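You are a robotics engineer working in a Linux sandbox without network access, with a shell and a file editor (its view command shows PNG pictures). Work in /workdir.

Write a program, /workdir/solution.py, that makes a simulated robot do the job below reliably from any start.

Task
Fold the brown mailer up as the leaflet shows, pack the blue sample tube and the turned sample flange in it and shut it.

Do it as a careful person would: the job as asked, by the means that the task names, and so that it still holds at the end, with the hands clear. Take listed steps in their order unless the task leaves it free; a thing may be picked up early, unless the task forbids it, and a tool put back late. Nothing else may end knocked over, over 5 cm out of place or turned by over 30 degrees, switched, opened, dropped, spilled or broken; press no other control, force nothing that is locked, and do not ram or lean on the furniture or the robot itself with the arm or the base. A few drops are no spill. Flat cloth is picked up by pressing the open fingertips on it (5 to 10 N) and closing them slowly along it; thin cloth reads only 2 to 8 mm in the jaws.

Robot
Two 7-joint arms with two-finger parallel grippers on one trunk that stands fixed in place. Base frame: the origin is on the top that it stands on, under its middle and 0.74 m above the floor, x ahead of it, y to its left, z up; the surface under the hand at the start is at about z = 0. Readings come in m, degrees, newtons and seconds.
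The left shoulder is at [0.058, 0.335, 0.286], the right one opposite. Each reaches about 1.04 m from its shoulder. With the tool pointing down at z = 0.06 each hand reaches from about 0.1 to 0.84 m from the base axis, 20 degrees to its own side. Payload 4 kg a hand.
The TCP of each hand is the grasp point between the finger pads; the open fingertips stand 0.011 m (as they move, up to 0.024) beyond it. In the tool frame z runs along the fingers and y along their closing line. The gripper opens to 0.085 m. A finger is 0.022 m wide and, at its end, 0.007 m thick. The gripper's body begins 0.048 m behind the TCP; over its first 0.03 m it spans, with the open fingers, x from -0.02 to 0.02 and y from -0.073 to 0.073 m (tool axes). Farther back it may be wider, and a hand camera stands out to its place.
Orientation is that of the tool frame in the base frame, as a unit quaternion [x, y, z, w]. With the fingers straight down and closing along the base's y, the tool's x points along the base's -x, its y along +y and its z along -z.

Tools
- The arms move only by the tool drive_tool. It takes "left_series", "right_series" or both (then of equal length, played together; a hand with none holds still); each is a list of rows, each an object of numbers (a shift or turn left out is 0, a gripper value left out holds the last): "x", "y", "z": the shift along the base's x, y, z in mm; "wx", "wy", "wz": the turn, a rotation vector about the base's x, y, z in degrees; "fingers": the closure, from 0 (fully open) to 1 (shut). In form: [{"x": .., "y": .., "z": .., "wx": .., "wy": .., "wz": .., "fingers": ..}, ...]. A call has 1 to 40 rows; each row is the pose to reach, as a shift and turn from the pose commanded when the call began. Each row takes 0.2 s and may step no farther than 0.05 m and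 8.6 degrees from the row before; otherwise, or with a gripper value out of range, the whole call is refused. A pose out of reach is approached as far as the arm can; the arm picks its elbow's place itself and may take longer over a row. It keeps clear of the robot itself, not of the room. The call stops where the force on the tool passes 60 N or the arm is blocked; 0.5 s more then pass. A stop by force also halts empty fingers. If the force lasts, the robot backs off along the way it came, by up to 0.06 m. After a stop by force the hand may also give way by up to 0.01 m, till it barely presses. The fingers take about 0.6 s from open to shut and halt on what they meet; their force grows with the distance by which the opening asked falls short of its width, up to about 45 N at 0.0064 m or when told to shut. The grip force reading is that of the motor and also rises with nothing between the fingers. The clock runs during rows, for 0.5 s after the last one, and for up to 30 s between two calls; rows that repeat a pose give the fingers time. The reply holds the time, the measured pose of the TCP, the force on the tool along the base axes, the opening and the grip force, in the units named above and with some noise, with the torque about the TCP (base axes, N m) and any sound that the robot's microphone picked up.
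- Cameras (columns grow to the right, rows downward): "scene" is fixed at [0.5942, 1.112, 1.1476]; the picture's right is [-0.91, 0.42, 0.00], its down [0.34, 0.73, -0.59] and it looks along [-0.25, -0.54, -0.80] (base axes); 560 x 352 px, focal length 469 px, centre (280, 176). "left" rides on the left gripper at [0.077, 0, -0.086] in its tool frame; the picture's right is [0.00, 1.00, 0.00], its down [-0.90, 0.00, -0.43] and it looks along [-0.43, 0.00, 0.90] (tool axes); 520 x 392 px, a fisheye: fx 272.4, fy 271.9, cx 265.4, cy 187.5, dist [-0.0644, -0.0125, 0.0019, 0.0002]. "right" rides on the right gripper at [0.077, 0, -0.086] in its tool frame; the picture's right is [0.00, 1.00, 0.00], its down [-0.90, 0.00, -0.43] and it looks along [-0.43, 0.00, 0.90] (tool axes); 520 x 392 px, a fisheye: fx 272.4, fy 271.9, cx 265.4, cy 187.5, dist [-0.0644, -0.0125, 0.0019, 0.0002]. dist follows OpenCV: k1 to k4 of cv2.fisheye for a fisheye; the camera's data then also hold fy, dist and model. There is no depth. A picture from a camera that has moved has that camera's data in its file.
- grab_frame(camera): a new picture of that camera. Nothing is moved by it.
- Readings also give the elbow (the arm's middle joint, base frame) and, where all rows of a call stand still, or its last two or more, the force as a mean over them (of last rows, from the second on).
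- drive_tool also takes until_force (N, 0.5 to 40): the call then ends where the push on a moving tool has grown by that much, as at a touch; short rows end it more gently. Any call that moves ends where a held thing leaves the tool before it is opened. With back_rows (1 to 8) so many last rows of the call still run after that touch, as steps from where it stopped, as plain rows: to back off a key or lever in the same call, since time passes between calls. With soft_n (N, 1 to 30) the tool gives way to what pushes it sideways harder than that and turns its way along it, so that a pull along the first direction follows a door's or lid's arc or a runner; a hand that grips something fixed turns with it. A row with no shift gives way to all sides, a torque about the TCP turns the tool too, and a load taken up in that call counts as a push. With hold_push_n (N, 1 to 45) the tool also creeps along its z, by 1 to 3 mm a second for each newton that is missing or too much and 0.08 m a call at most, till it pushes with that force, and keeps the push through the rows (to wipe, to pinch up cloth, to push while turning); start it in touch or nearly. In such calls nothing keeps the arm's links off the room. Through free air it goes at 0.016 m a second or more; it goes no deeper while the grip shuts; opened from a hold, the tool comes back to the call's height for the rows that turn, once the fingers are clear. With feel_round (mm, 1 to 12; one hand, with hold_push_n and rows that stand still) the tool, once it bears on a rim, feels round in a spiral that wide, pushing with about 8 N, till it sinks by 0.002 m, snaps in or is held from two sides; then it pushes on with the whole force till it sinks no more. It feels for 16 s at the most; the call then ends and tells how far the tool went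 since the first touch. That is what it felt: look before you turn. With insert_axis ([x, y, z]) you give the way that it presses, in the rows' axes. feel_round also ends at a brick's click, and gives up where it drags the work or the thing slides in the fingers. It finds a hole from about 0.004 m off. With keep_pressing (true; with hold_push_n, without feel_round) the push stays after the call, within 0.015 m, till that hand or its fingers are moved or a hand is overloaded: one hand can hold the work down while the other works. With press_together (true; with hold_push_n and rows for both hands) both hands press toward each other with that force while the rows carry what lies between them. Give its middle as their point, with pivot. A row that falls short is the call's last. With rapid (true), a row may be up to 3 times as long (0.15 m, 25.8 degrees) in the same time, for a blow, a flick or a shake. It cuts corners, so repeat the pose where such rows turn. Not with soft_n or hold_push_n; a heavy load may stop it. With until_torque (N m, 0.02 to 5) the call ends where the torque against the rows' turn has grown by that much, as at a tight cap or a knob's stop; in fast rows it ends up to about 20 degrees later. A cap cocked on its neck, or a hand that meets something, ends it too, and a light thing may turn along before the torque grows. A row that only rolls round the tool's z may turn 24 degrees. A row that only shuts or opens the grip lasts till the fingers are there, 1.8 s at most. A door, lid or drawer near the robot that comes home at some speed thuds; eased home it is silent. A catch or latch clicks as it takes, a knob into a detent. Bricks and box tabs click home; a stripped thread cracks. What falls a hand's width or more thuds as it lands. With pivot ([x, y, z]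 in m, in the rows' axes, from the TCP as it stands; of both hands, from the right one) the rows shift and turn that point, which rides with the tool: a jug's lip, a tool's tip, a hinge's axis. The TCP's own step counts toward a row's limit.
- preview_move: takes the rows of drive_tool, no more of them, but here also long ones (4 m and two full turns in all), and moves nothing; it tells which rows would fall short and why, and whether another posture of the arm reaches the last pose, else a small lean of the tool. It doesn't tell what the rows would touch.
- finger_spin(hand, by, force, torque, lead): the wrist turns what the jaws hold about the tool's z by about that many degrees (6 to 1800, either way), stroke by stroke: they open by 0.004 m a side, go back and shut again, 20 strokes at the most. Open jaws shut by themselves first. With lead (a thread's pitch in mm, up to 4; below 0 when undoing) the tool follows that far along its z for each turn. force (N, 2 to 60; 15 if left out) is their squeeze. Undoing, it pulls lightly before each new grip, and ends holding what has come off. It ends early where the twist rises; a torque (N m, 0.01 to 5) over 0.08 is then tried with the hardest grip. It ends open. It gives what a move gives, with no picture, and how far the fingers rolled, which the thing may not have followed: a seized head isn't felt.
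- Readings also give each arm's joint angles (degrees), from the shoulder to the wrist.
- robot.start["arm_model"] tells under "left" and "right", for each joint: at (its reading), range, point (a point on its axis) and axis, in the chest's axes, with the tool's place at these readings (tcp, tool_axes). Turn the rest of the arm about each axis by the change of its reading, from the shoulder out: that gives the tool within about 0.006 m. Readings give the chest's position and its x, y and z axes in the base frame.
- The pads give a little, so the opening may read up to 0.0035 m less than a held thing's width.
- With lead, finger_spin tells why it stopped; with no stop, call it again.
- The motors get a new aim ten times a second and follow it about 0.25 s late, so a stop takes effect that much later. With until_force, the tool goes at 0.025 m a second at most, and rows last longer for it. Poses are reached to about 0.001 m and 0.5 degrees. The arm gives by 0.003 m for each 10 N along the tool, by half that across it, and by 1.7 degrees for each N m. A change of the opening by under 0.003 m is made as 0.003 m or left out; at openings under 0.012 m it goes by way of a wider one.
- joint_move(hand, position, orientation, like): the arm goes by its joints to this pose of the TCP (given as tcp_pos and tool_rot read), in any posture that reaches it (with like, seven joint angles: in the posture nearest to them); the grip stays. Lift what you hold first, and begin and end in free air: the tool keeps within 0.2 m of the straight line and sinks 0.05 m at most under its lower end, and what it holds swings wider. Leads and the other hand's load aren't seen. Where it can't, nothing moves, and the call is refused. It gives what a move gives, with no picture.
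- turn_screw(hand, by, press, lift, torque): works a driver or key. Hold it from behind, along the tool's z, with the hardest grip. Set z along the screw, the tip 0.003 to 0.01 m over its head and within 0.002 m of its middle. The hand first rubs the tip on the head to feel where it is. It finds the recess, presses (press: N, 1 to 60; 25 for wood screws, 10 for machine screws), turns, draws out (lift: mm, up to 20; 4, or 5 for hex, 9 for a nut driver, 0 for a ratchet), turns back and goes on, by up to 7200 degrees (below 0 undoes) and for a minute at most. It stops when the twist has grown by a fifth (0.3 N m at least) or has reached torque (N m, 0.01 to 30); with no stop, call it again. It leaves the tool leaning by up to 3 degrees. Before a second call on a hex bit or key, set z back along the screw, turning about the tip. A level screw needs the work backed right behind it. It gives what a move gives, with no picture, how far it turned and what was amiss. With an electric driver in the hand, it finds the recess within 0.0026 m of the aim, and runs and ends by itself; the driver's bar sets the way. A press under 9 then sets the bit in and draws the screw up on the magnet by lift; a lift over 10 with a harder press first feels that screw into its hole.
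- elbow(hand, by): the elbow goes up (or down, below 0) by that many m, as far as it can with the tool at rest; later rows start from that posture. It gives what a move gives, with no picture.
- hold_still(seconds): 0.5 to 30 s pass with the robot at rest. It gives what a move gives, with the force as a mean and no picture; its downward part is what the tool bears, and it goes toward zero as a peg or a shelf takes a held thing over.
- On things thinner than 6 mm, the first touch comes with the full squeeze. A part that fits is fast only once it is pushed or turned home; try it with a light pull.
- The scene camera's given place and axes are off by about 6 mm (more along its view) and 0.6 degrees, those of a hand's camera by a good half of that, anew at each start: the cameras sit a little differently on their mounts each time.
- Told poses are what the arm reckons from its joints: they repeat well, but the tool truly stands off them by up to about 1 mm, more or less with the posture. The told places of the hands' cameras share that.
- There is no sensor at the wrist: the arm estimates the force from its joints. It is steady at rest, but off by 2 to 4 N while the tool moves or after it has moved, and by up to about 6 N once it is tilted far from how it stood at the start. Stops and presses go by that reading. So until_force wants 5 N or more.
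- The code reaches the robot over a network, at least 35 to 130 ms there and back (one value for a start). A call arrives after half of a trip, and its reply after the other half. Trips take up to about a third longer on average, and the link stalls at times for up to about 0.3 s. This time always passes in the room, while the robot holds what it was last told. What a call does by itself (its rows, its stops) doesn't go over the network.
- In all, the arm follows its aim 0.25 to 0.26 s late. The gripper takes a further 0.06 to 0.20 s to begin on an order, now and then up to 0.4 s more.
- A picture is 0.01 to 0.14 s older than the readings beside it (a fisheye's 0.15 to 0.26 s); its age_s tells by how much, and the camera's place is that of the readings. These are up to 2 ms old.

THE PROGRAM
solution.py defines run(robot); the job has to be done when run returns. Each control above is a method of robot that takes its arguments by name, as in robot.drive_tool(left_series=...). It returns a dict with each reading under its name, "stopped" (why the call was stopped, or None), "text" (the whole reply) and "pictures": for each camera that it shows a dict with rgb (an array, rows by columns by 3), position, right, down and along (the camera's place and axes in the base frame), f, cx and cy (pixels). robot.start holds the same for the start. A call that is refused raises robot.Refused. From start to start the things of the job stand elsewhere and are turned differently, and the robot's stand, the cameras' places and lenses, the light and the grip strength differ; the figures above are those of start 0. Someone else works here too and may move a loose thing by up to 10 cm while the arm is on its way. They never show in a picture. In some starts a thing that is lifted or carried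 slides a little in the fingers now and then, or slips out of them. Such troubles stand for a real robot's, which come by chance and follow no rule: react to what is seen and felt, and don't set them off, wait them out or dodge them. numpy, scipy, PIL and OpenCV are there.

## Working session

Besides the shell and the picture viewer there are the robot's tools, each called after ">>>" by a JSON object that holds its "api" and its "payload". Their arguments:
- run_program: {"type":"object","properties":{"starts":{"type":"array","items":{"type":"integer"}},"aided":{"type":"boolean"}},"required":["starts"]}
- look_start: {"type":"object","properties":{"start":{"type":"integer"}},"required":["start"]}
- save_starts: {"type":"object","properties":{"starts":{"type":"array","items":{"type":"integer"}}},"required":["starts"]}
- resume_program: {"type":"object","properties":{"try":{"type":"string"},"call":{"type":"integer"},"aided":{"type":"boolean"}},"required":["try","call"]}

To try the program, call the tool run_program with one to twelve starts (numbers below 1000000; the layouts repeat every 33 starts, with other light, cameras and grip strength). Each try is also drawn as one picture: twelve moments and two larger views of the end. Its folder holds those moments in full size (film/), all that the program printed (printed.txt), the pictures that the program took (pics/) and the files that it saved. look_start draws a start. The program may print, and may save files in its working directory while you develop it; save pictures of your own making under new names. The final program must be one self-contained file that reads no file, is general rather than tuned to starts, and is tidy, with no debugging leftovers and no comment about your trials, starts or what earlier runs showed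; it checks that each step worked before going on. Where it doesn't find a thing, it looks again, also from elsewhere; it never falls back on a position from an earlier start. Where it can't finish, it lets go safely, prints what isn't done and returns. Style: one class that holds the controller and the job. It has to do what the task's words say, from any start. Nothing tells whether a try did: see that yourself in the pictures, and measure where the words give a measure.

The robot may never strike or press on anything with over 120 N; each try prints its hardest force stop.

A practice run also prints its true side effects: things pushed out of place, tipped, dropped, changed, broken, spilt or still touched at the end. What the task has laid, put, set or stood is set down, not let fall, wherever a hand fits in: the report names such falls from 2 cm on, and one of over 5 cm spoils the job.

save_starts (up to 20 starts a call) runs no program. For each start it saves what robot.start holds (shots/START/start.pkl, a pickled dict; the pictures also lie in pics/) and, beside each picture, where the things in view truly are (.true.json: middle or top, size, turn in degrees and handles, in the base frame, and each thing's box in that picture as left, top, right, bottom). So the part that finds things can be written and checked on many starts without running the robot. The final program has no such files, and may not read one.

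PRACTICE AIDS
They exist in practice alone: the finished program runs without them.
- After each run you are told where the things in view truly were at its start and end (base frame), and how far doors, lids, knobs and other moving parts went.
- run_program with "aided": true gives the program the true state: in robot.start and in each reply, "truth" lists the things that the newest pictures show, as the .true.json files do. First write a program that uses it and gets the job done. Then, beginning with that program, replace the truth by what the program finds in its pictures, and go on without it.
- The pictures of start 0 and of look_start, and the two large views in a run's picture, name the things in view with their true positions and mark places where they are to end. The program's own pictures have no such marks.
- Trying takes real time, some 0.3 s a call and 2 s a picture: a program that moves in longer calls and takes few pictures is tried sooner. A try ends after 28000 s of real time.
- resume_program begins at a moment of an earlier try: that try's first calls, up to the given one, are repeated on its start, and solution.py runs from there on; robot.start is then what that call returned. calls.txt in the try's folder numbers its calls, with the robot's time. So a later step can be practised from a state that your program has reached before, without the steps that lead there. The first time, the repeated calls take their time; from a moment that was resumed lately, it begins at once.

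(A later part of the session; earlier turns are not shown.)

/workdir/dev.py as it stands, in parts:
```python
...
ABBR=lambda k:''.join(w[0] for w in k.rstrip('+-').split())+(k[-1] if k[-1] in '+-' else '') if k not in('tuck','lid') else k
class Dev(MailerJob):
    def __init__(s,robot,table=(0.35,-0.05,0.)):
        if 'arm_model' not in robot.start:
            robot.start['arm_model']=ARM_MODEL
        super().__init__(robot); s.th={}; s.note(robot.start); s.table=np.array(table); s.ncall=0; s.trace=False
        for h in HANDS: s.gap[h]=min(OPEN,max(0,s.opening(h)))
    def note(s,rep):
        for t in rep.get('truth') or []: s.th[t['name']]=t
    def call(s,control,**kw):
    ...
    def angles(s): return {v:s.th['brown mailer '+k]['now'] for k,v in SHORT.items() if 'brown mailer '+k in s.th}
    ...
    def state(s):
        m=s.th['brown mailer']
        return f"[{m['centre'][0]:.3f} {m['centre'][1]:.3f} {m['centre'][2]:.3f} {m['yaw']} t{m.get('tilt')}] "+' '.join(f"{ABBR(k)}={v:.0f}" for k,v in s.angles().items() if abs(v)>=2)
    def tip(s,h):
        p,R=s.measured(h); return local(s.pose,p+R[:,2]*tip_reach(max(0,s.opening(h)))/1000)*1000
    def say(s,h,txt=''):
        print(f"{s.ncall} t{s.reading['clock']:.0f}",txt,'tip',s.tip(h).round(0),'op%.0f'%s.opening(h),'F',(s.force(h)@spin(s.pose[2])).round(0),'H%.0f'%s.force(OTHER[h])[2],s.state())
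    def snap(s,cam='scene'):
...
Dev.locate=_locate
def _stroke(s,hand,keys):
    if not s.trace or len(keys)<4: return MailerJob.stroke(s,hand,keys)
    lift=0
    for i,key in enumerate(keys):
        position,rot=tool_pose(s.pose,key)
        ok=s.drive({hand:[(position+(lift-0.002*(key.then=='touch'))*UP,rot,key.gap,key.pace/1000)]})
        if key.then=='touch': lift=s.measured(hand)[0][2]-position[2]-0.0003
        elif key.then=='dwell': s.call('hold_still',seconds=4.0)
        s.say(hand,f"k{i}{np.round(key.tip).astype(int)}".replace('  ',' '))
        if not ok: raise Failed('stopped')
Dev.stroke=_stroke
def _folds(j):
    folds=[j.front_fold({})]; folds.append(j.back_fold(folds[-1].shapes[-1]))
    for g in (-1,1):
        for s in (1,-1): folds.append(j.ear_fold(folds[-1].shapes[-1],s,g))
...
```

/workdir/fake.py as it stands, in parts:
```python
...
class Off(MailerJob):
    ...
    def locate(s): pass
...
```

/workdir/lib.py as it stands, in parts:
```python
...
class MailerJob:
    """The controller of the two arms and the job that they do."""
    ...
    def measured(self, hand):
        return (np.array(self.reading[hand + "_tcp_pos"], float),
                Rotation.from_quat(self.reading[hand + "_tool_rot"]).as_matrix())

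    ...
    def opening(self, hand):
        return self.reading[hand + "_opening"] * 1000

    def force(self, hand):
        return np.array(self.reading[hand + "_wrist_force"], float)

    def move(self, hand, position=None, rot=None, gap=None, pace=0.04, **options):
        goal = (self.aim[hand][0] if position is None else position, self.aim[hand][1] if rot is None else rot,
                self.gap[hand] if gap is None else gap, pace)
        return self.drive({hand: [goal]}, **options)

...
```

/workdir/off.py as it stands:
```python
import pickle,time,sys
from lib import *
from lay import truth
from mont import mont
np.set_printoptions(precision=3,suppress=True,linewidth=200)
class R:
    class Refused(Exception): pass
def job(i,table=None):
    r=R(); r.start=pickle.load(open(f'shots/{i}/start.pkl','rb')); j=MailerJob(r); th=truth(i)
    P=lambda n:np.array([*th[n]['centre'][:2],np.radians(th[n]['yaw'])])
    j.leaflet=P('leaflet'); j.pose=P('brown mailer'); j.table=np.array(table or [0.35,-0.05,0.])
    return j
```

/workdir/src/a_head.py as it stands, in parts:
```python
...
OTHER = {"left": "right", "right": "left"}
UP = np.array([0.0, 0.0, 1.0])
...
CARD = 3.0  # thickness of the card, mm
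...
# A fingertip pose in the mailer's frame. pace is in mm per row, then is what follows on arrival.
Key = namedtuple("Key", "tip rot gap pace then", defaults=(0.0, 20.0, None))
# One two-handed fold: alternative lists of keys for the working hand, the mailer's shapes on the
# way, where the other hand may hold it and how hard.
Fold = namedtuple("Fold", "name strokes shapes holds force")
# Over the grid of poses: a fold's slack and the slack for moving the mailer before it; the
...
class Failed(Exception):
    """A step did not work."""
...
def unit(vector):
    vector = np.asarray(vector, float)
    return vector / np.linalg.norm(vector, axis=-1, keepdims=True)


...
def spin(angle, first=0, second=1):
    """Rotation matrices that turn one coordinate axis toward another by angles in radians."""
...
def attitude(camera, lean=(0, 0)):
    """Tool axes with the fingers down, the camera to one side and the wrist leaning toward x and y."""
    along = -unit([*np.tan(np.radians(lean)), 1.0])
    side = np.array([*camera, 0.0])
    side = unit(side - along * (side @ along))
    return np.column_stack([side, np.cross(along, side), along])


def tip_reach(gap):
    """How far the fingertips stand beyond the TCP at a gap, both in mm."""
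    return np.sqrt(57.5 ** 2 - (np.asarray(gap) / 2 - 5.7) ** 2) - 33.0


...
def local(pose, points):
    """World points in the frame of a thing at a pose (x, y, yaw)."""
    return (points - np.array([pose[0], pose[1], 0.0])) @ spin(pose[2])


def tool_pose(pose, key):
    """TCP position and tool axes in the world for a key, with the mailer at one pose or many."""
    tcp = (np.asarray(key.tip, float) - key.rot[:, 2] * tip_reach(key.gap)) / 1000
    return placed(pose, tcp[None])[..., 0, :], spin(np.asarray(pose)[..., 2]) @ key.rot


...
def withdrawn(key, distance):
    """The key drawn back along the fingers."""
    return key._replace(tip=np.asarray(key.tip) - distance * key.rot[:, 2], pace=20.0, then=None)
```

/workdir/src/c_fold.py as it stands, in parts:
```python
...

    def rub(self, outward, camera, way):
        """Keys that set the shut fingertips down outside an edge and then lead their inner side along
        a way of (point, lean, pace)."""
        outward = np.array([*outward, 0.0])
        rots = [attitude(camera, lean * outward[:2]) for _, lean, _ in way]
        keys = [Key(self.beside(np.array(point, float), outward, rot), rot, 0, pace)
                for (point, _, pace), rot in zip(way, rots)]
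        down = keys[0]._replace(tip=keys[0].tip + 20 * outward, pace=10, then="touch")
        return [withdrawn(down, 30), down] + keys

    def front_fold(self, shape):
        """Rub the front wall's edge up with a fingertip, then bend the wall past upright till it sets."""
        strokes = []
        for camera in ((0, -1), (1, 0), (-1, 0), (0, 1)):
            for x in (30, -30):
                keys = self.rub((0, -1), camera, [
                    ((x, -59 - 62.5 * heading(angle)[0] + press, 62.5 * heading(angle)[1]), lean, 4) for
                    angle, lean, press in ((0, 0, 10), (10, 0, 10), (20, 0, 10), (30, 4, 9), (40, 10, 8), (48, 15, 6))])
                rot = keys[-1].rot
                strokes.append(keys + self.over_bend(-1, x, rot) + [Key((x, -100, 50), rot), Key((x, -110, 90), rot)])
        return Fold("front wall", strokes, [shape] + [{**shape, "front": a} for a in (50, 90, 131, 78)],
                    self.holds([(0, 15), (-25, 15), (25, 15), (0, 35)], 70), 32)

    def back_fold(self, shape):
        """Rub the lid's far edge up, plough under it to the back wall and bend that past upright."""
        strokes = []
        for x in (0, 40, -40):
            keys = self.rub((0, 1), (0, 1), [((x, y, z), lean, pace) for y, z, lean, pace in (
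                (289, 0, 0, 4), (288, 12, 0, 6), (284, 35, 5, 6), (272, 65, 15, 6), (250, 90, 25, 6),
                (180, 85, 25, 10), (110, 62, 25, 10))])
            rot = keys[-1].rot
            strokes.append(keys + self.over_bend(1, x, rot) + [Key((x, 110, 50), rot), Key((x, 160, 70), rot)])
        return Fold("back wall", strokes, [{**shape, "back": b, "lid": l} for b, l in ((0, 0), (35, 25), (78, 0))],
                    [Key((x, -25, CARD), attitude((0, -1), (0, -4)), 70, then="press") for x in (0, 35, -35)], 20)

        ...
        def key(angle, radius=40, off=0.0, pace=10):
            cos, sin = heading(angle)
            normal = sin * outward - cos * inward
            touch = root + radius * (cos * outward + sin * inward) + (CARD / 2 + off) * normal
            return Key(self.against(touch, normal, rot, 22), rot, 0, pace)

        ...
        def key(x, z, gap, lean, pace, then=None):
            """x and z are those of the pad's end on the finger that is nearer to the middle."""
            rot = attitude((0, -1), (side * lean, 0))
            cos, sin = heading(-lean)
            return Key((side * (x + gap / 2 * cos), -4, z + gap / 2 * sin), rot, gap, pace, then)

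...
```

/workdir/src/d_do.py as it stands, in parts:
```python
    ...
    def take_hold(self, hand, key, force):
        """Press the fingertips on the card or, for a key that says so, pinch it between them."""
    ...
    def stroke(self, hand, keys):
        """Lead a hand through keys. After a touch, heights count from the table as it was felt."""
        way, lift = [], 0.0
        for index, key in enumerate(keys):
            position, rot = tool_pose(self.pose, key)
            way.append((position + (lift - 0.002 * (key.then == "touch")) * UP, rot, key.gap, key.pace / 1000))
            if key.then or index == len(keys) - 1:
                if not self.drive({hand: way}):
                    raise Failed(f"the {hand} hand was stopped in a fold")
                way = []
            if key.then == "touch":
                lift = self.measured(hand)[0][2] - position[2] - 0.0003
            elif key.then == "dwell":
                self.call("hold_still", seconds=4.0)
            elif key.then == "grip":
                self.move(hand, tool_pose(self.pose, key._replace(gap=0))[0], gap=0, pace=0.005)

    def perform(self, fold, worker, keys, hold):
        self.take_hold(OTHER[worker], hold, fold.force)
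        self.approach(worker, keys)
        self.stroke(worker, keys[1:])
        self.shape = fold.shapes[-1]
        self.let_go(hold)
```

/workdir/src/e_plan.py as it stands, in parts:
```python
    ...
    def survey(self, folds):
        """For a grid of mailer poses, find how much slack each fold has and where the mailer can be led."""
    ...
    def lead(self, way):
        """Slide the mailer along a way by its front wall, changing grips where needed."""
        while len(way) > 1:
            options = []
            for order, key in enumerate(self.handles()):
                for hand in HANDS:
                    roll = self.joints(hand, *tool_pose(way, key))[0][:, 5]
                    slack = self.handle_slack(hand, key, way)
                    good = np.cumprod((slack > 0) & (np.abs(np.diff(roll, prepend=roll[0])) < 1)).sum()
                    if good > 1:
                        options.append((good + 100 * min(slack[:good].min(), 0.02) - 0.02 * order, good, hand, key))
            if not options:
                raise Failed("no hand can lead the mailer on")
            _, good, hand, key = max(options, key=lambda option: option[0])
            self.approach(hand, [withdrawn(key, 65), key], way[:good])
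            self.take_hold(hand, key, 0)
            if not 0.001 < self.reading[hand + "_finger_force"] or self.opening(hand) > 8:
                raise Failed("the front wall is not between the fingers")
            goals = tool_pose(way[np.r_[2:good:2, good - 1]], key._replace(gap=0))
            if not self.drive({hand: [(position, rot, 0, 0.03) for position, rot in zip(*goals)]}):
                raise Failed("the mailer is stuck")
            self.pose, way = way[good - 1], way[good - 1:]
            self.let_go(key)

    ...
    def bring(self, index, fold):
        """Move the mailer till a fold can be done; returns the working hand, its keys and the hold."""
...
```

View /workdir/start0/pics/000_scene.png

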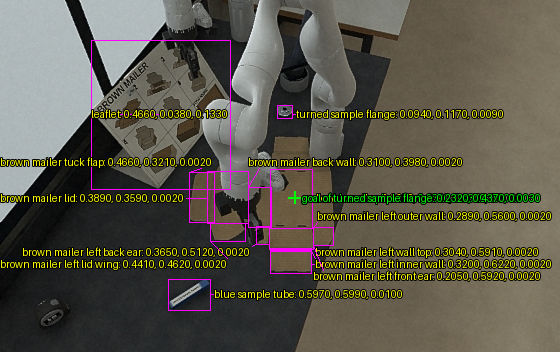

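```bash
cd /workdir && for r in 005 006 007 008 009 010; do echo == $r; head -c 1500 runs/${r}_start20/printed.txt | cut -c1-170; done; ls runs/010_start20; cat build.py; cat fake.py | head -60
```

```text
== 005
jump left [  55.   11.    0.  123.   -0.   47. -159.] 0.0
    15.8 [57.0, 10.6, 2.3, 122.7, -0.4, 46.8, -159.0] [ 0.0001 -0.0001  0.0003] None
jump right [ 31.  17.   0. 117. -17.  55.  -4.] 0.0
    23.2 [32.3, 16.8, 1.9, 117.0, -17.2, 55.2, -3.7] [-0.0004 -0.0002 -0.0002] None
  left t 24.7 at [0.2362 0.0745 0.0343] err [-0.   0.4  0.3] F [-1.6, 0.3, 1.1] op 0.0 
  right t 24.7 at [ 0.2873 -0.109   0.0432] err [-0.6 -0.5  0.1] F [0.4, -1.7, 0.7] op 0.0 
  left t 26.3 at [0.2364 0.0739 0.0239] err [ 0.2 -0.2 -0.6] F [-2.0, -0.1, 0.9] op 0.0 
  right t 26.3 at [ 0.2876 -0.1085  0.028 ] err [-0.3 -0.   2.9] F [-1.3, -1.2, 9.3] op 0.0 
box [0.242, -0.069, 0.002] yaw -166.0 tilt 0 F=-0 B=0 Lid=-0 lfe=0 rfe=-0 lbe=0 rbe=0 lo=0 lt=-0 li=-0 ro=0 lw=0
  left t 27.5 at [0.2376 0.0678 0.0242] err [-0.1 -0.5 -0.3] F [-1.6, 1.3, -0.6] op 0.0 
  left t 28.4 at [0.2384 0.067  0.0243] err [-0.1  1.7 -0.2] F [-2.0, 3.6, 1.2] op 0.0 
box [0.242, -0.069, 0.002] yaw -166.0 tilt 0 F=-0 B=0 Lid=-0 lfe=0 rfe=-0 lbe=0 rbe=0 lo=0 lt=-0 li=-0 ro=0 lw=0
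  left t 29.4 at [0.2381 0.0663 0.029 ] err [-0.4  1.2 -0.8] F [-1.9, 2.6, -0.2] op 0.0 
5 box [0.242, -0.07, 0.002] yaw -166.0 tilt 0 F=2 B=0 Lid=-0 lfe=0 rfe=-0 lbe=0 rbe=0 lo=0 lt=-0 li=-0 ro=0 lw=0
  left t 30.4 at [0.2382 0.0663 0.0339] err [-0.5  1.9 -1.2] F [-1.8, 5.0, -1.5] op 0.0 
10 box [0.242, -0.07, 0.003] yaw -166.0 tilt 2 F=3 B=2 Lid=-0 lfe=0 rfe=-0 lbe=0 rbe=0 lo=0 lt=-0 li=-0 ro=0 lw=0
  left t 31.6 at [0.2385 0.0649 0.0447] err [-0.9  
== 006
jump left [  65.    5.    0.  130.   -2.   39. -168.] 0.0
    16.2 [63.5, 4.8, -1.7, 130.3, -1.1, 39.1, -168.6] [-0.0003  0.0004  0.0003] None
jump right [ 38.  24.   0. 106. -13.  64. -16.] 0.0
    24.2 [38.2, 23.8, 0.3, 106.3, -13.2, 63.6, -15.4] [-0.0002 -0.0002  0.0001] None
touch box [0.242, -0.069, 0.002] yaw -166.0 tilt 0 F=0 B=0  [-0.8233 -3.6086  3.2   ] 10.5 [-0.2 -1.7  0.3] 
5 box [0.242, -0.069, 0.002] yaw -166.0 tilt 0 F=3 B=0  [ 1.8024 -2.6309 -0.8   ] 10.4 [ 0.2 -1.8 -1.2] 
10 box [0.242, -0.069, 0.002] yaw -166.0 tilt 0 F=1 B=0  [ 1.6139 -1.7565 -1.3   ] 10.5 [-0.4  0.1  0.3] 
20 box [0.242, -0.069, 0.002] yaw -166.0 tilt 0 F=1 B=0  [ 0.1558 -2.2081  0.2   ] 10.4 [0.1 0.3 0.1] 
30 box [0.242, -0.069, 0.002] yaw -166.0 tilt 0 F=1 B=0  [ 1.7932 -0.2539  0.4   ] 10.4 [-0.1  0.6  0.3] 
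40 box [0.242, -0.069, 0.002] yaw -166.0 tilt 0 F=1 B=0  [0.9961 0.2605 0.6   ] 10.5 [-0.1  0.3 -0.2] 
50 box [0.242, -0.069, 0.002] yaw -166.0 tilt 0 F=1 B=0  [ 1.9516 -2.0497 -1.2   ] 10.5 [0.2 0.1 0.4] 
rel box [0.242, -0.069, 0.002] yaw -166.0 tilt 0 F=1 B=0  [ 0.3874 -0.0995 -1.2   ] 10.4 [ 0.4 -0.   0.4] 
70 box [0.242, -0.069, 0.002] yaw -166.0 tilt 0 F=1 B=0  [ 1.0353 -1.195  -0.1   ] 10.5 [-0.4  0.1  0.2] 
rel box [0.242, -0.069, 0.002] yaw -166.0 tilt 0 F=1 B=0  [ 0.9411 -0.7579 -0.5   ] 10.4 [ 0.1  0.6 -0.1] 
90 box [0.242, -0.069, 0.002] yaw -166.0 tilt 0 F=1 B=0  [ 3.144  -1.4267 -0.6   ] 10.5 [-0.3 -0.2  0.1] 
rel box [0.242, -0.069, 0.002] yaw -166.0 tilt 0 F=0 B=0  [
== 007
touch box [0.242, -0.069, 0.002] yaw -166.0 tilt 0 F=0 B=0  [ 1.4058 -7.7945  5.1   ] 19.5 [-0.2 -4.5  0.5] 
5 box [0.242, -0.07, 0.002] yaw -166.0 tilt 0 F=3 B=0  [ 0.1689 -7.7866 -0.4   ] 19.4 [-0.  -4.1 -1.3] 
10 box [0.242, -0.07, 0.002] yaw -165.0 tilt 0 F=7 B=0  [ 0.4568 -8.2735 -2.6   ] 19.3 [ 0.1 -4.1 -1.3] 
20 box [0.242, -0.071, 0.002] yaw -165.0 tilt 0 F=0 B=0  [ 2.3495 -0.5    -1.2   ] 19.8 [ 0.   1.2 -0.5] 
30 box [0.242, -0.071, 0.002] yaw -165.0 tilt 0 F=0 B=0  [ 2.3246 -0.5969 -0.3   ] 19.8 [-0.1  0.9  0.2] 
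40 box [0.242, -0.071, 0.002] yaw -165.0 tilt 0 F=0 B=0  [ 0.2827 -1.3115  0.4   ] 19.8 [-0.6  1.3  0.5] 
50 box [0.242, -0.071, 0.002] yaw -165.0 tilt 0 F=0 B=0  [ 1.5864 -2.2657 -1.4   ] 19.8 [-0.4  1.6 -0.4] 
rel box [0.242, -0.071, 0.002] yaw -165.0 tilt 0 F=0 B=0  [ 2.7395 -0.1872 -0.1   ] 19.6 [0.2 1.2 0. ] 
70 box [0.242, -0.071, 0.002] yaw -165.0 tilt 0 F=0 B=0  [ 1.9516 -2.0497  1.3   ] 19.7 [-0.5  1.4  0.4] 
rel box [0.242, -0.071, 0.002] yaw -165.0 tilt 0 F=0 B=0  [ 0.0969 -0.0249 -1.2   ] 19.7 [ 0.1  1.4 -0.1] 
90 box [0.242, -0.071, 0.002] yaw -165.0 tilt 0 F=0 B=0  [ 0.8246 -0.0052 -0.1   ] 19.7 [-0.4  1.2  0.3] 
rel box [0.242, -0.071, 0.002] yaw -165.0 tilt 0 F=0 B=0  [ 3.1466 -1.0144 -0.4   ] 19.7 [-0.3  0.7  0. ] 
100 box [0.243, -0.071, 0.002] yaw -165.0 tilt 0 F=0 B=0  [ 1.1047 -1.7291  0.1   ] 19.7 [-0.6  1.1 -0. ] 
rel box [0.243, -0.071, 0.002] yaw -165.0 tilt 0 F=0 B=0  [ 1.4725 -1.1008  0.4   ] 19.6 [ 0.2  1.1 -0.1] 
110 box [0.243
== 008
touch [0.242, -0.07, 0.002] yaw -166.0 tilt 0  0.0 [ -2.3 -15.2   8.2] 35.2 [  24.7 -132.4    0.1] 
5 [0.243, -0.071, 0.002] yaw -165.0 tilt 0  2.8 [  0.9 -12.8  -1. ] 35.3 [  25.7 -130.3    3.2] 
10 [0.243, -0.071, 0.002] yaw -165.0 tilt 0  7.9 [  0.8 -12.2  -1.1] 35.3 [  25.9 -129.6    8.8] 
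15 [0.243, -0.071, 0.002] yaw -165.0 tilt 0  12.5 [  1.6 -11.5  -1.6] 35.4 [  25.9 -128.8   13.9] 
20 [0.243, -0.071, 0.002] yaw -165.0 tilt 0  17.2 [  3.6 -11.6  -1.8] 35.4 [  25.9 -127.3   18.9] 
25 [0.243, -0.071, 0.002] yaw -165.0 tilt 0  22.3 [  1.9 -11.    0.6] 35.3 [  26.  -125.3   24.2] 
30 [0.243, -0.071, 0.002] yaw -164.0 tilt 0  27.7 [  2.2 -13.4   1.6] 35.3 [  25.7 -122.7   29.5] 
35 [0.243, -0.071, 0.002] yaw -164.0 tilt 0  33.7 [  1.5 -12.3   3. ] 35.2 [  26.1 -119.4   35.3] 
rel [0.243, -0.071, 0.002] yaw -164.0 tilt 0  10.9 [1.1 0.4 1.3] 35.6 [  25.1 -138.3   36.4] 
s [0.243, -0.072, 0.002] yaw -164.0 tilt 0  29.6 [ -0.3 -15.4   4.2] 35.2 [  26.1 -120.3   26.2] 
60 [0.244, -0.073, 0.002] yaw -164.0 tilt 0  61.4 [ 0.7 -6.7  0.6] 36.5 [ 25.1 -93.   37.2] 
rel [0.244, -0.073, 0.002] yaw -164.0 tilt 0  27.9 [ 1.5 -0.7  1.4] 36.2 [  24.9 -133.4   27.2] 
90 [0.244, -0.073, 0.002] yaw -164.0 tilt 0  27.9 [ 1.2 -1.5  0. ] 36.5 [ 24.8 -69.6  47. ] 
rel [0.244, -0.073, 0.002] yaw -164.0 tilt 0  27.9 [ 2.1 -1.1  0.3] 36.3 [  24.2 -118.7   42.4] 
105 [0.244, -0.073, 0.002] yaw -164.0 tilt 0  27.9 [ 2.1 -2.   0.8] 36.3 [ 24.9 -57.4  51. ] 
rel [0.244, -0.073, 0.002] yaw -164.0 tilt 0
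== 009
90 [0.244, -0.073, 0.002] yaw -164.0 tilt 0  87.0 [ 1.3 -4.6 -0.4] 36.4 [ 25.3 -73.8  50.9] 
rel [0.244, -0.073, 0.002] yaw -164.0 tilt 0  41.5 [ 2.5 -0.4 -1.5] 36.4 [  25.  -115.9   24.3] 
120 [0.244, -0.073, 0.002] yaw -164.0 tilt 0  117.7 [ 0.4 -4.6  1.3] 36.4 [ 24.7 -47.8  43.9] 
rel [0.244, -0.073, 0.002] yaw -164.0 tilt 0  62.4 [ 1.7 -2.   0.2] 36.0 [  25.4 -106.2   33.7] 
150 [0.244, -0.073, 0.002] yaw -164.0 tilt 0  142.8 [  1.8 -10.   10.3] 36.1 [ 25.  -30.9  30.4] 
rel [0.244, -0.073, 0.002] yaw -164.0 tilt 0  71.4 [ 2.6 -1.5 -0.2] 36.0 [  25.1 -106.9   33.8] 
170 [0.244, -0.073, 0.002] yaw -164.0 tilt 0  155.2 [ -0.1 -17.4  26.4] 35.6 [ 24.8 -25.2  20.7] 
rel [0.244, -0.073, 0.002] yaw -163.0 tilt 0  78.7 [ 2.3 -0.3  0.9] 35.4 [  25.4 -106.5   33.7] 
5s [0.244, -0.073, 0.002] yaw -163.0 tilt 0  78.7 [ 2.2 -0.3  1.1] 35.4 [  25.3 -106.5   33.6] 
20s [0.244, -0.072, 0.002] yaw -163.0 tilt 0  78.7 [ 2.1 -0.2  1.1] 35.3 [  25.3 -106.5   33.6] 
== 010
90 [0.244, -0.073, 0.002] yaw -164.0 tilt 0  87.0 [ 1.3 -4.6 -0.4] 36.4 [ 25.3 -73.8  50.9] 
120 [0.244, -0.073, 0.002] yaw -164.0 tilt 0  118.3 [ 3.3 -3.   0.8] 36.3 [ 25.  -47.4  43.9] 
rel 0 [0.244, -0.073, 0.002] yaw -164.0 tilt 0  58.2 [ 0.3 -0.2 -0.1] 36.3 [  25.1 -104.    36.8] 
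120 [0.244, -0.073, 0.002] yaw -164.0 tilt 0  118.8 [ 1.5 -4.4  2.8] 36.3 [ 25.  -47.1  43.5] 
held [0.244, -0.073, 0.002] yaw -164.0 tilt 0  118.8 [ 1.6 -4.3  2.5] 36.3 [ 25.1 -47.1  43.5] 
rel 1 [0.244, -0.073, 0.002] yaw -164.0 tilt 0  64.4 [ 2.3 -1.7  1.1] 36.1 [  24.9 -103.6   37.3] 
120 [0.244, -0.073, 0.002] yaw -164.0 tilt 0  118.6 [ 2.2 -4.1  1.9] 36.1 [ 25.  -47.7  43.5] 
held [0.244, -0.073, 0.002] yaw -164.0 tilt 0  118.6 [ 1.7 -4.3  1.4] 36.0 [ 25.  -47.6  43.5] 
rel 2 [0.244, -0.073, 0.002] yaw -164.0 tilt 0  67.9 [ 0.5 -1.1  0.2] 36.1 [  25.4 -103.4   37.2] 
120 [0.244, -0.073, 0.002] yaw -164.0 tilt 0  119.0 [ 1.3 -3.8  3.8] 36.1 [ 25.  -47.   43.4] 
held [0.244, -0.073, 0.002] yaw -163.0 tilt 0  119.1 [ 1.5 -3.6  3.7] 36.0 [ 25.  -47.   43.4] 
rel 4 [0.244, -0.073, 0.002] yaw -163.0 tilt 0  69.8 [ 2.3 -1.3  1.5] 36.0 [  25.4 -104.1   36.9] 
120 [0.244, -0.073, 0.002] yaw -163.0 tilt 0  119.5 [ 1.9 -3.3  3.3] 35.9 [ 24.9 -46.8  43.3] 
held [0.244, -0.072, 0.002] yaw -163.0 tilt 0  119.4 [ 2.3 -3.7  2.9] 36.0 [ 24.9 -46.9  43.5] 
rel 8 [0.244, -0.072, 0.002] yaw -163.0 tilt 0  70.3 [ 2.1 -1.5  0.2] 36.1 [  25.2 -103.6   37. ] 
120 [0.244, -0.072, 0.002] yaw -163.0 tilt 0  119.1 [
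calls.txt
film
film.png
printed.txt
solution.py
import sys,glob
# usage: build.py [devfile]  -> solution.py
parts=[open(f).read().rstrip('\n') for f in sorted(glob.glob('src/[a-y]_*.py'))]
txt=parts[0]+'\n\n\n'+'\n\n'.join(parts[1:])+'\n'
open('lib.py','w').write(txt)
if len(sys.argv)>1:
    for f in sys.argv[1:]: txt+='\n\n'+open(f).read()
    open('solution.py','w').write(txt)
"""kinematic stand-in for offline planning tests"""
from off import *
from kin import Arm
class Fake:
    class Refused(Exception): pass
    def __init__(s,i):
        s.start=pickle.load(open(f'shots/{i}/start.pkl','rb')); st=s.start
        s.arm={h:Arm(st['arm_model'][h],np.array(st['chest position'])) for h in HANDS}
        s.q={h:np.radians(st[h+'_joint angles']) for h in HANDS}
        s.cmd={h:(np.array(st[h+'_tcp_pos']),Rotation.from_quat(st[h+'_tool_rot']).as_matrix()) for h in HANDS}
        s.gap={h:85. for h in HANDS}; s.t=0; s.width=0; s.worst=0; s.job=None; s.warn=[]
    def ik(s,h,p,R,n=3):
        a=s.arm[h]; q=s.q[h]
        for _ in range(n):
            x,Q,P,A=a.fk(q); e=np.r_[p-x,Rotation.from_matrix(R@Q.T).as_rotvec()]; J=np.r_[np.cross(A,x-P).T,A.T]
            q=q+J.T@np.linalg.solve(J@J.T+1e-6*np.eye(6),e)
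        over=np.maximum(q-a.lim[:,1],a.lim[:,0]-q)
        if over.max()>0: s.warn.append((round(s.t),h,int(over.argmax())+1,round(np.degrees(over.max()))))
        s.q[h]=q
    def reply(s):
        r={'clock':s.t,'stopped':None,'text':''}
        for h in HANDS:
            p,R=s.cmd[h]; deep=max(0,0.002+0.011*abs(R[2,0])-(p+R[:,2]*tip_reach(s.gap[h])/1000)[2])
            r[h+'_tcp_pos']=p+deep*UP*0; r[h+'_tool_rot']=Rotation.from_matrix(R).as_quat(); r[h+'_wrist_force']=[0,0,3000*deep]
            r[h+'_opening']=max(s.gap[h],s.width)/1000; r[h+'_finger_force']=20.; r[h+'_joint angles']=np.degrees(s.q[h]); r[h+'_elbow']=s.arm[h].fk(s.q[h])[2][3]
        return r
    def drive_tool(s,**kw):
        for h in HANDS:
            rows=kw.get(h+'_series')
            if not rows: continue
            assert 1<=len(rows)<=40; p0,R0=s.cmd[h]
            for r in rows:
                p=p0+np.array([r['x'],r['y'],r['z']])/1000; R=Rotation.from_rotvec([r['wx'],r['wy'],r['wz']],degrees=True).as_matrix()@R0
                assert np.linalg.norm(p-s.cmd[h][0])<=0.05 and Rotation.from_matrix(R@s.cmd[h][1].T).magnitude()<=np.radians(8.6)
                s.ik(h,p,R,2); s.cmd[h]=(p,R); s.gap[h]=85*(1-r['fingers'])
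            n=len(rows)
        s.t+=0.2*n+0.6; return s.reply()
    def hold_still(s,seconds): s.t+=seconds; return s.reply()
    def canon(s,h):
        a=s.job.joints(h,*s.cmd[h])[0]; side=1 if h=='left' else -1
        s.q[h]=np.array([-side*a[0],a[1],0,a[2],-side*a[3],a[4],side*a[5]]); s.ik(h,*s.cmd[h])
    def elbow(s,hand,by): s.canon(hand); s.t+=1.5; return s.reply()
    def joint_move(s,hand,position,orientation,like): s.canon(hand); s.t+=6; return s.reply()
class Off(MailerJob):
    verbose=True
    def log(s,*a):
        if s.verbose: print(f't{s.robot.t:.0f}',*a,flush=True)
    def locate(s): pass
    def refind(s,name,hand): s.robot.width=ITEM_WIDTHS[name]; return True
    def release(s,*a): s.robot.width=0; return super().release(*a)
    def push(s,h,k,i,w,t): s.log('push' if i is not None else 'rub',h,np.round(k.tip),w[-1]); super().push(h,k,i,w,t); s.pose=s.pose+s.random.normal(size=3)*[0.001,0.001,0.003]*len(w)*1.2
    def lead(s,w): s.log('lead',w[-1]); super().lead(w)
    def set_down(s,h,n,k,t,i): s.log('set',n,h,k.rot[:,2],t); return super().set_down(h,n,k,t,i)
def make(i,table,clutter=()):
    r=Fake(i); j=Off(r); r.job=j; th=truth(i)
    P=lambda n:np.array([*th[n]['centre'][:2],np.radians(th[n]['yaw'])])
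    j.leaflet=P('leaflet'); j.pose=P('brown mailer'); j.table=np.array(table); j.clutter=list(clutter)
    j.items={k:P(n) for k,n in (('tube','blue sample tube'),('flange','turned sample flange')) if n in th}
    for h in HANDS: j.straighten(h)
    return j
```

```bash
cd /workdir && python - <<'E'
import re
def sub(f,a,b,n=1):
    t=open(f).read(); assert t.count(a)>=1,(f,a); open(f,'w').write(t.replace(a,b) if n==0 else t.replace(a,b,n))
sub('src/a_head.py','''Key = namedtuple("Key", "tip rot gap pace then", defaults=(0.0, 20.0, None))''','''Key = namedtuple("Key", "tip rot gap pace then give", defaults=(0.0, 20.0, None, None))''')
sub('src/a_head.py','''Fold = namedtuple("Fold", "name strokes shapes holds force")''','''Fold = namedtuple("Fold", "name strokes shapes holds force brace", defaults=((0, 0),))''')
sub('src/c_fold.py','''    def rub(self, outward, camera, way):''','''    def rub(self, outward, camera, give, way):''')
sub('src/c_fold.py','''        return [withdrawn(down, 30), down] + keys
''','''        return [withdrawn(down, 30), down, keys[0]._replace(then="feel", give=give * outward)] + keys[1:]
''')
sub('src/c_fold.py','keys = self.rub((0, -1), camera, [','keys = self.rub((0, -1), camera, 10, [')
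sub('src/c_fold.py','keys = self.rub((0, 1), (0, 1), [','keys = self.rub((0, 1), (0, 1), 4, [')
sub('src/c_fold.py','(0, 35)], 70), 32)','(0, 35)], 44), 38, (0, -5))')
sub('src/c_fold.py','''[Key((x, -25, CARD), attitude((0, -1), (0, -4)), 70, then="press") for x in (0, 35, -35)], 20)''','''[Key((x, -25, CARD), attitude((0, -1), (0, -4)), 44, then="press") for x in (0, 35, -35)], 25, (0, 2))''')
sub('src/d_do.py','''            elif key.then == "dwell":''','''            elif key.then == "feel":
                self.feel_edge(hand, key, lift)
            elif key.then == "dwell":''')
sub('src/d_do.py','''    def perform(self, fold, worker, keys, hold):
        self.take_hold(OTHER[worker], hold, fold.force)
''','''    def feel_edge(self, hand, key, lift):
        """Correct the mailer's pose till the arm gives as much as a key against an edge asks for."""
        outward = spin(self.pose[2]) @ unit(key.give)
        for _ in range(5):
            missing = np.linalg.norm(key.give) / 1000 - (self.measured(hand)[0] - self.aim[hand][0]) @ outward
            if abs(missing) < 0.0012:
                return
            self.pose = self.pose - missing * outward
            self.move(hand, tool_pose(self.pose, key)[0] + lift * UP, pace=0.004)
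        raise Failed(f"the {hand} hand does not find the edge of the card")

    def perform(self, fold, worker, keys, hold):
        self.take_hold(OTHER[worker], hold, fold.force)
        if any(fold.brace):
            self.move(self.holder, self.aim[self.holder][0] + spin(self.pose[2]) @ [*fold.brace, 0] / 1000)
''')
sub('src/e_plan.py','''if not 0.001 < self.reading[hand + "_finger_force"] or self.opening(hand) > 8:''','''if not 0.7 < self.opening(hand) < 8:''')
t=open('dev.py').read()
a=t.index('def _stroke'); b=t.index('Dev.stroke=_stroke')
t=t[:a]+'''def _stroke(s,hand,keys):
    if not s.trace or len(keys)<4: return MailerJob.stroke(s,hand,keys)
    drive=s.drive; n=[0]
    def one(ways,**o):
        for h,w in ways.items():
            for g in w:
                ok=drive({h:[g]},**o); n[0]+=1
                s.say(h,f"k{n[0]}{np.round(local(s.pose,g[0]+g[1][:,2]*tip_reach(g[2])/1000)*1000).astype(int).tolist()}".replace(' ',''))
                if not ok: return False
        return True
    s.drive=one
    try: MailerJob.stroke(s,hand,keys)
    finally: del s.drive
'''+t[b:]
t=t.replace("""'H%.0f'%s.force(OTHER[h])[2],s.state())""","""'H',(s.force(OTHER[h])@spin(s.pose[2])).round(0),s.state())""")
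t=t.replace("""s.tip(h).round(0)""","""L(s.tip(h))""").replace("(s.force(h)@spin(s.pose[2])).round(0)","L(s.force(h)@spin(s.pose[2]))").replace("(s.force(OTHER[h])@spin(s.pose[2])).round(0)","L(s.force(OTHER[h])@spin(s.pose[2]))")
t=t.replace("class Dev(","L=lambda v:','.join(str(int(x)) for x in np.round(v))\nclass Dev(")
open('dev.py','w').write(t)
E
cat > x.py <<'E'
def run(robot):
    j=Dev(robot); j.setup(); j.trace=True; j.items['flange']=np.array([0.051,-0.65,0]); j.items['tube']=np.array([0.227,0.211,np.radians(-104)])
    folds=j.folds(); j.survey(folds)
    for k in (0,1):
        w,keys,hold=j.bring(k,folds[k]); print(j.ncall,folds[k].name,w,keys[0].tip,hold.tip,hold.rot[:,0],hold.rot[:,2])
        j.perform(folds[k],w,keys,hold); j.locate()
        if j.angles()['front']<50: return
E
python build.py dev.py x.py; sed -n 20,45p runs/019_start20/calls.txt | cut -c1-100
```

```text
20 70.2 s drive_tool
21 76.9 s drive_tool
22 78.5 s drive_tool
23 83.5 s drive_tool
24 84.7 s drive_tool
25 102.5 s drive_tool
26 103.5 s drive_tool
27 104.7 s drive_tool
28 105.5 s drive_tool
29 108.2 s drive_tool
30 109.6 s drive_tool
31 113.8 s drive_tool
32 114.6 s elbow
33 115.8 s drive_tool
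34 117.8 s drive_tool
35 118.6 s drive_tool
36 119.3 s drive_tool
37 123.5 s drive_tool
38 127.6 s drive_tool
39 128.8 s elbow
40 130.2 s drive_tool
41 132.5 s drive_tool
42 133.7 s drive_tool
43 134.9 s drive_tool
44 136.2 s drive_tool
45 137.4 s drive_tool
```

>>> {"api": "resume_program", "payload": {"try": "019_start20", "call": 30, "aided": true}}

```text
start 20: the program crashed; ended at 146 s after 12 calls; force stops 1, the hardest at 60 N; side effects: mailer is still touched; picture: runs/020_start20/film.png
truly, at the start (base frame, m): brown mailer middle [0.242, -0.069, 0.002], turned -166.0 degrees; blue sample tube middle [0.227, 0.211, 0.01], turned -104.0 degrees; brown mailer inside top [0.243, -0.073, 0.003], turned -166.0 degrees; turned sample flange middle [0.01, -0.205, 0.009], turned 124.0 degrees; brown mailer left front ear middle [0.342, 0.048, 0.002], turned to -0.0 degrees (shut 90.0, open 0.0); leaflet middle [0.579, -0.062, 0.133], turned -87.0 degrees; brown mailer left inner wall middle [0.439, -0.019, 0.002], turned to 0.0 degrees (shut 90.0, open 0.0); brown mailer left wall top middle [0.406, -0.027, 0.002], turned to 0.0 degrees (shut 90.0, open 0.0); brown mailer left outer wall middle [0.372, -0.036, 0.002], turned to -0.0 degrees (shut 90.0, open 0.0); brown mailer left lid wing middle [0.398, -0.215, 0.002], turned to 0.0 degrees (shut 90.0, open 0.0); brown mailer lid middle [0.286, -0.243, 0.002], turned to -0.0 degrees (shut 90.0, open 0.0); brown mailer tuck flap middle [0.307, -0.326, 0.002], turned to -0.0 degrees (shut 90.0, open 0.0); brown mailer front wall middle [0.219, 0.018, 0.002], turned to 0.0 degrees (shut 90.0, open 0.0); brown mailer left back ear middle [0.386, -0.125, 0.002], turned to 0.0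 degrees (shut 90.0, open 0.0); brown mailer back wall middle [0.264, -0.157, 0.002], turned to -0.0 degrees (shut 90.0, open 0.0); brown mailer right lid wing middle [0.174, -0.272, 0.002], turned to 0.0 degrees (shut 90.0, open 0.0)
truly, at the end (base frame, m): brown mailer middle [0.241, -0.047, 0.002], turned 146.0 degrees; blue sample tube middle [0.227, 0.211, 0.01], turned -104.0 degrees; brown mailer inside top [0.239, -0.05, 0.003], turned 146.0 degrees; turned sample flange middle [0.051, -0.65, 0.009], turned 79.0 degrees; brown mailer front wall middle [0.292, 0.028, 0.002], turned to 0.6 degrees (shut 90.0, open 0.0); brown mailer back wall middle [0.191, -0.122, 0.002], turned to 0.0 degrees (shut 90.0, open 0.0); brown mailer left front ear middle [0.396, -0.043, 0.002], turned to 0.0 degrees (shut 90.0, open 0.0); brown mailer right back ear middle [0.087, -0.05, 0.002], turned to 0.0 degrees (shut 90.0, open 0.0); brown mailer right outer wall middle [0.129, 0.028, 0.002], turned to 0.8 degrees (shut 90.0, open 0.0); brown mailer left back ear middle [0.296, -0.191, 0.002], turned to 0.3 degrees (shut 90.0, open 0.0); brown mailer lid middle [0.141, -0.196, 0.002], turned to -0.0 degrees (shut 90.0, open 0.0); brown mailer left outer wall middle [0.353, -0.122, 0.002], turned to 0.3 degrees (shut 90.0, open 0.0); brown mailer right front ear middle [0.186, 0.098, 0.002], turned to 0.0 degrees (shut 90.0, open 0.0); brown mailer right wall top middle [0.1, 0.048, 0.003], turned to -0.1 degrees (shut 90.0, open 0.0); brown mailer left wall top middle [0.382, -0.141, 0.002], turned to -0.1 degrees (shut 90.0, open 0.0); brown mailer right lid wing middle [0.045, -0.132, 0.002], turned to 0.2 degrees (shut 90.0, open 0.0)
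truly, parts that move: brown mailer left front ear turns from 90 (shut) to 0 (open) degrees: -0 at the start, -0 to -0 on the way, 0 at the end; brown mailer left inner wall turns from 90 (shut) to 0 (open) degrees: 0 at the start, 0 to 0 on the way, 0 at the end; brown mailer left wall top turns from 90 (shut) to 0 (open) degrees: 0 at the start, -0.1 to 0 on the way, -0.1 at the end; brown mailer left outer wall turns from 90 (shut) to 0 (open) degrees: -0 at the start, -0 to 0.3 on the way, 0.3 at the end; brown mailer left lid wing turns from 90 (shut) to 0 (open) degrees: 0 at the start, 0 to 0 on the way, 0 at the end; brown mailer lid turns from 90 (shut) to 0 (open) degrees: -0 at the start, -0 to -0 on the way, -0 at the end; brown mailer tuck flap turns from 90 (shut) to 0 (open) degrees: -0 at the start, -0 to -0 on the way, 0 at the end; brown mailer front wall turns from 90 (shut) to 0 (open) degrees: 0 at the start, 0 to 0.6 on the way, 0.6 at the end
0 locate: off [0. 0.] 0.0 [0.242 -0.044 0.002 147.0 t0] 
0 front wall right [ -30.  -142.5   30. ] (0, 35, 3.0) [ 0.837  0.484 -0.257] [-0.223 -0.127 -0.966]
11 t144 k1[-30,-142,-2] tip -32,-142,0 op0 F -1,4,6 H 7,-1,33 [0.242 -0.044 0.002 147.0 t0] 
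   !! 146.2 stops so far: 1, the hardest at 60 N | stopped in row 6 (left hand): the force on the tool passed its limit at 60 N (the readings are from after the stop); the commanded pose is now the measured one
12 t146 k2[-30,-122,0] tip -32,-132,0 op0 F 0,0,0 H 2,2,3 [0.241 -0.047 0.002 146.0 t0] 
Traceback (most recent call last):
  File "solution.py", line 1318, in run
    j.perform(folds[k],w,keys,hold); j.locate()
    ~~~~~~~~~^^^^^^^^^^^^^^^^^^^^^^
  File "solution.py", line 747, in perform
    self.stroke(worker, keys[1:])
    ~~~~~~~~~~~^^^^^^^^^^^^^^^^^^
  File "solution.py", line 1293, in _stroke
    try: MailerJob.stroke(s,hand,keys)
         ~~~~~~~~~~~~~~~~^^^^^^^^^^^^^
  File "solution.py", line 720, in stroke
    raise Failed(f"the {hand} hand was stopped in a fold")
<run_path>.Failed: the right hand was stopped in a fold
```

```bash
cd /workdir && tail -24 runs/020_start20/log.txt | cut -c1-200; ls runs/020_start20/film
```

```text
    [0.242 -0.044 0.002 147.0 t0] 
6 drive_tool t133.1 [('left_series', 1)] stop=None
    left [0.2172, -0.0725, 0.0256] [0.026, 0.991, -0.011, 0.128] q[71.9, 40.3, -9.3, 115.0, 46.4, 28.3, 62.3] F[-5.5, 5.0, 32.7] op0.0483 ff9.2
    [0.242 -0.044 0.002 147.0 t0] 
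7 drive_tool t137.0 [('right_series', 13)] stop=None
    right [0.4587, -0.3308, 0.1242] [0.951, 0.27, -0.108, 0.108] q[1.6, 33.6, -12.6, 101.4, 23.1, 60.0, 4.7] F[-0.5, 0.3, -0.9] op0.0 ff17.6
    [0.242 -0.044 0.002 147.0 t0] 
8 elbow t137.9 [] stop=None
    left [0.2173, -0.0724, 0.0256] [0.026, 0.991, -0.012, 0.129] q[71.9, 40.3, -9.2, 115.1, 46.5, 28.1, 62.3] F[-5.6, 5.1, 32.5] op0.0483 ff9.9
    right [0.4588, -0.3308, 0.1242] [0.951, 0.27, -0.108, 0.108] q[1.6, 33.6, -12.6, 101.4, 23.1, 60.0, 4.7] F[-0.5, 0.2, -1.0] op0.0 ff17.7
    [0.242 -0.044 0.002 147.0 t0] 
9 drive_tool t141.8 [('right_series', 13)] stop=None
    right [0.3459, 0.0585, 0.0538] [0.879, 0.477, -0.001, 0.001] q[39.0, 44.1, -23.1, 97.4, 23.4, 43.5, -16.4] F[-2.0, -1.6, 1.1] op0.0 ff17.5
    [0.242 -0.044 0.002 147.0 t0] 
10 elbow t142.9 [] stop=None
    left [0.2173, -0.0725, 0.0256] [0.027, 0.991, -0.012, 0.128] q[71.9, 40.3, -9.2, 115.1, 46.5, 28.1, 62.3] F[-5.4, 5.1, 32.7] op0.0483 ff8.9
    right [0.3457, 0.0586, 0.0537] [0.879, 0.477, 0.0, 0.0] q[41.2, 43.4, -19.5, 97.5, 19.8, 42.6, -13.4] F[-0.1, -0.8, -0.8] op0.0 ff17.3
    [0.242 -0.044 0.002 147.0 t0] 
11 drive_tool t144.3 [('right_series', 4)] stop=None
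    right [0.3459, 0.0577, 0.0241] [0.879, 0.477, -0.001, 0.001] q[42.1, 46.3, -18.0, 98.4, 21.0, 38.7, -14.4] F[-1.2, -3.5, 6.0] op0.0 ff17.6
    [0.242 -0.044 0.002 147.0 t0] 
12 drive_tool t146.2 [('right_series', 6)] stop=stopped in row 6 (left hand): the force on the tool passed its limit at 60 N (the readings are from after the stop); the commanded pose is now the measu
    right [0.3402, 0.0487, 0.0246] [0.879, 0.476, 0.008, -0.004] q[42.0, 44.9, -17.5, 101.8, 21.5, 35.6, -15.2] F[0.1, 0.5, 0.3] op0.0 ff17.6
    [0.241 -0.047 0.002 146.0 t0] 
00_84s.png
01_103s.png
02_103s.png
03_108s.png
04_108s.png
05_128s.png
06_128s.png
07_137s.png
08_137s.png
09_144s.png
10_144s.png
11_146s.png
```

View /workdir/runs/020_start20/film.png

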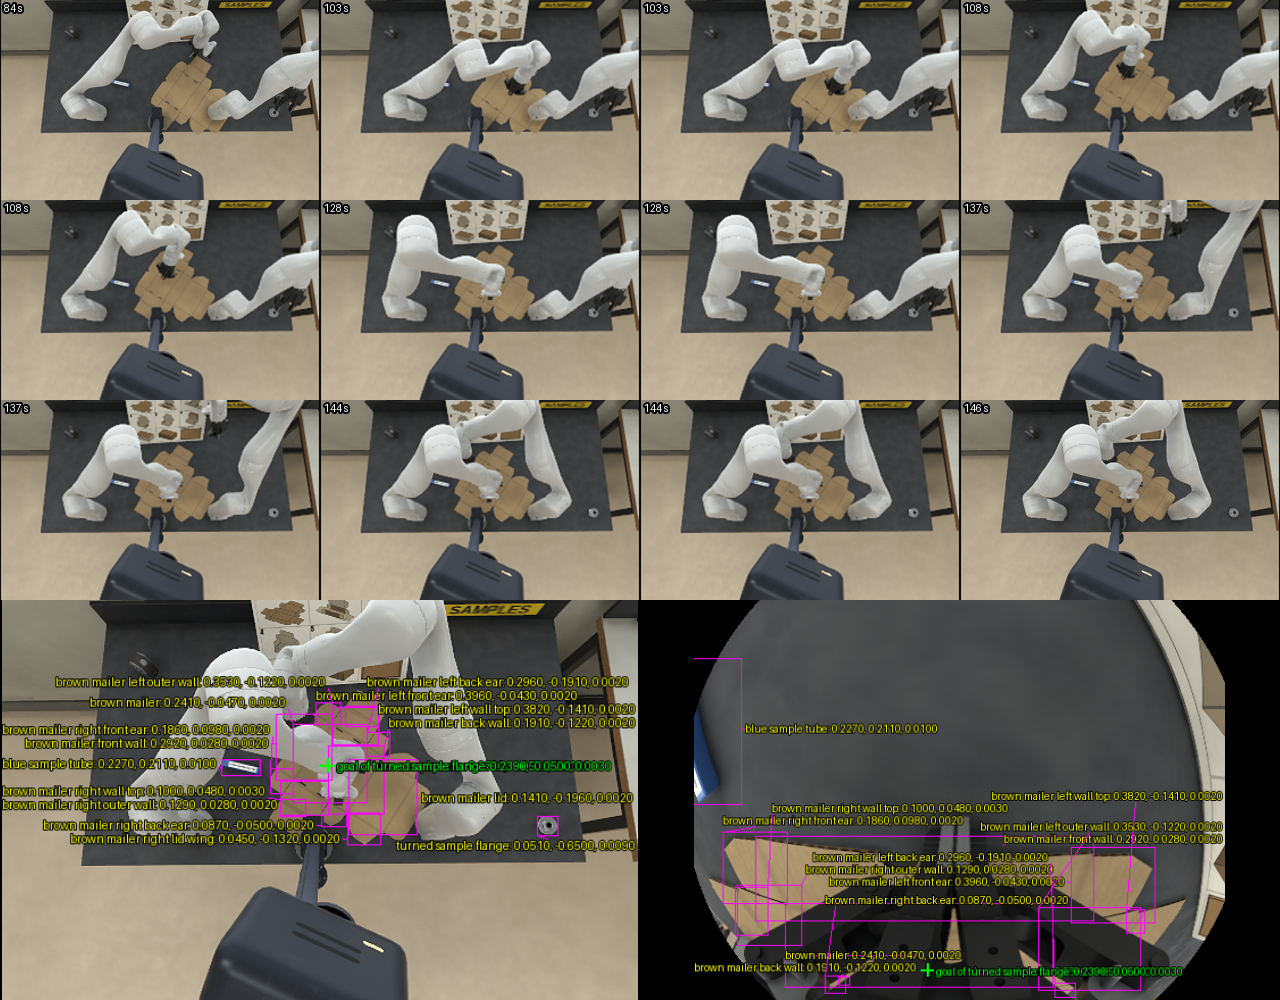

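```bash
cd /workdir && tail -4 runs/020_start20/calls.txt; cat > x.py <<'E'
def run(robot):
    j=Dev(robot); j.setup()
    R=spin(j.pose[2]); h='right'
    # restore the holder's commanded pose is implicit: it holds still
    p0=j.aim[h][0].copy(); l0=j.measured('left')
    j.move(h,p0+R@[0,0.007,0.001],pace=0.004)
    for i in range(9):
        ok=j.move(h,j.aim[h][0]+R@[0,0.002,0],pace=0.002)
        l=j.measured('left')
        j.say(h,f"dev {L((j.measured(h)[0]-j.aim[h][0])@R*1e4)} Ld {L((l[0]-l0[0])@R*1e4)} Lr {L(Rotation.from_matrix(l[1]@l0[1].T).as_rotvec(degrees=True)@R*10)} lo {j.opening('left'):.1f}")
        if not ok: break
E
python build.py dev.py x.py
```

```text
39 141.8 s drive_tool
40 142.9 s elbow
41 144.3 s drive_tool
42 146.2 s drive_tool
```

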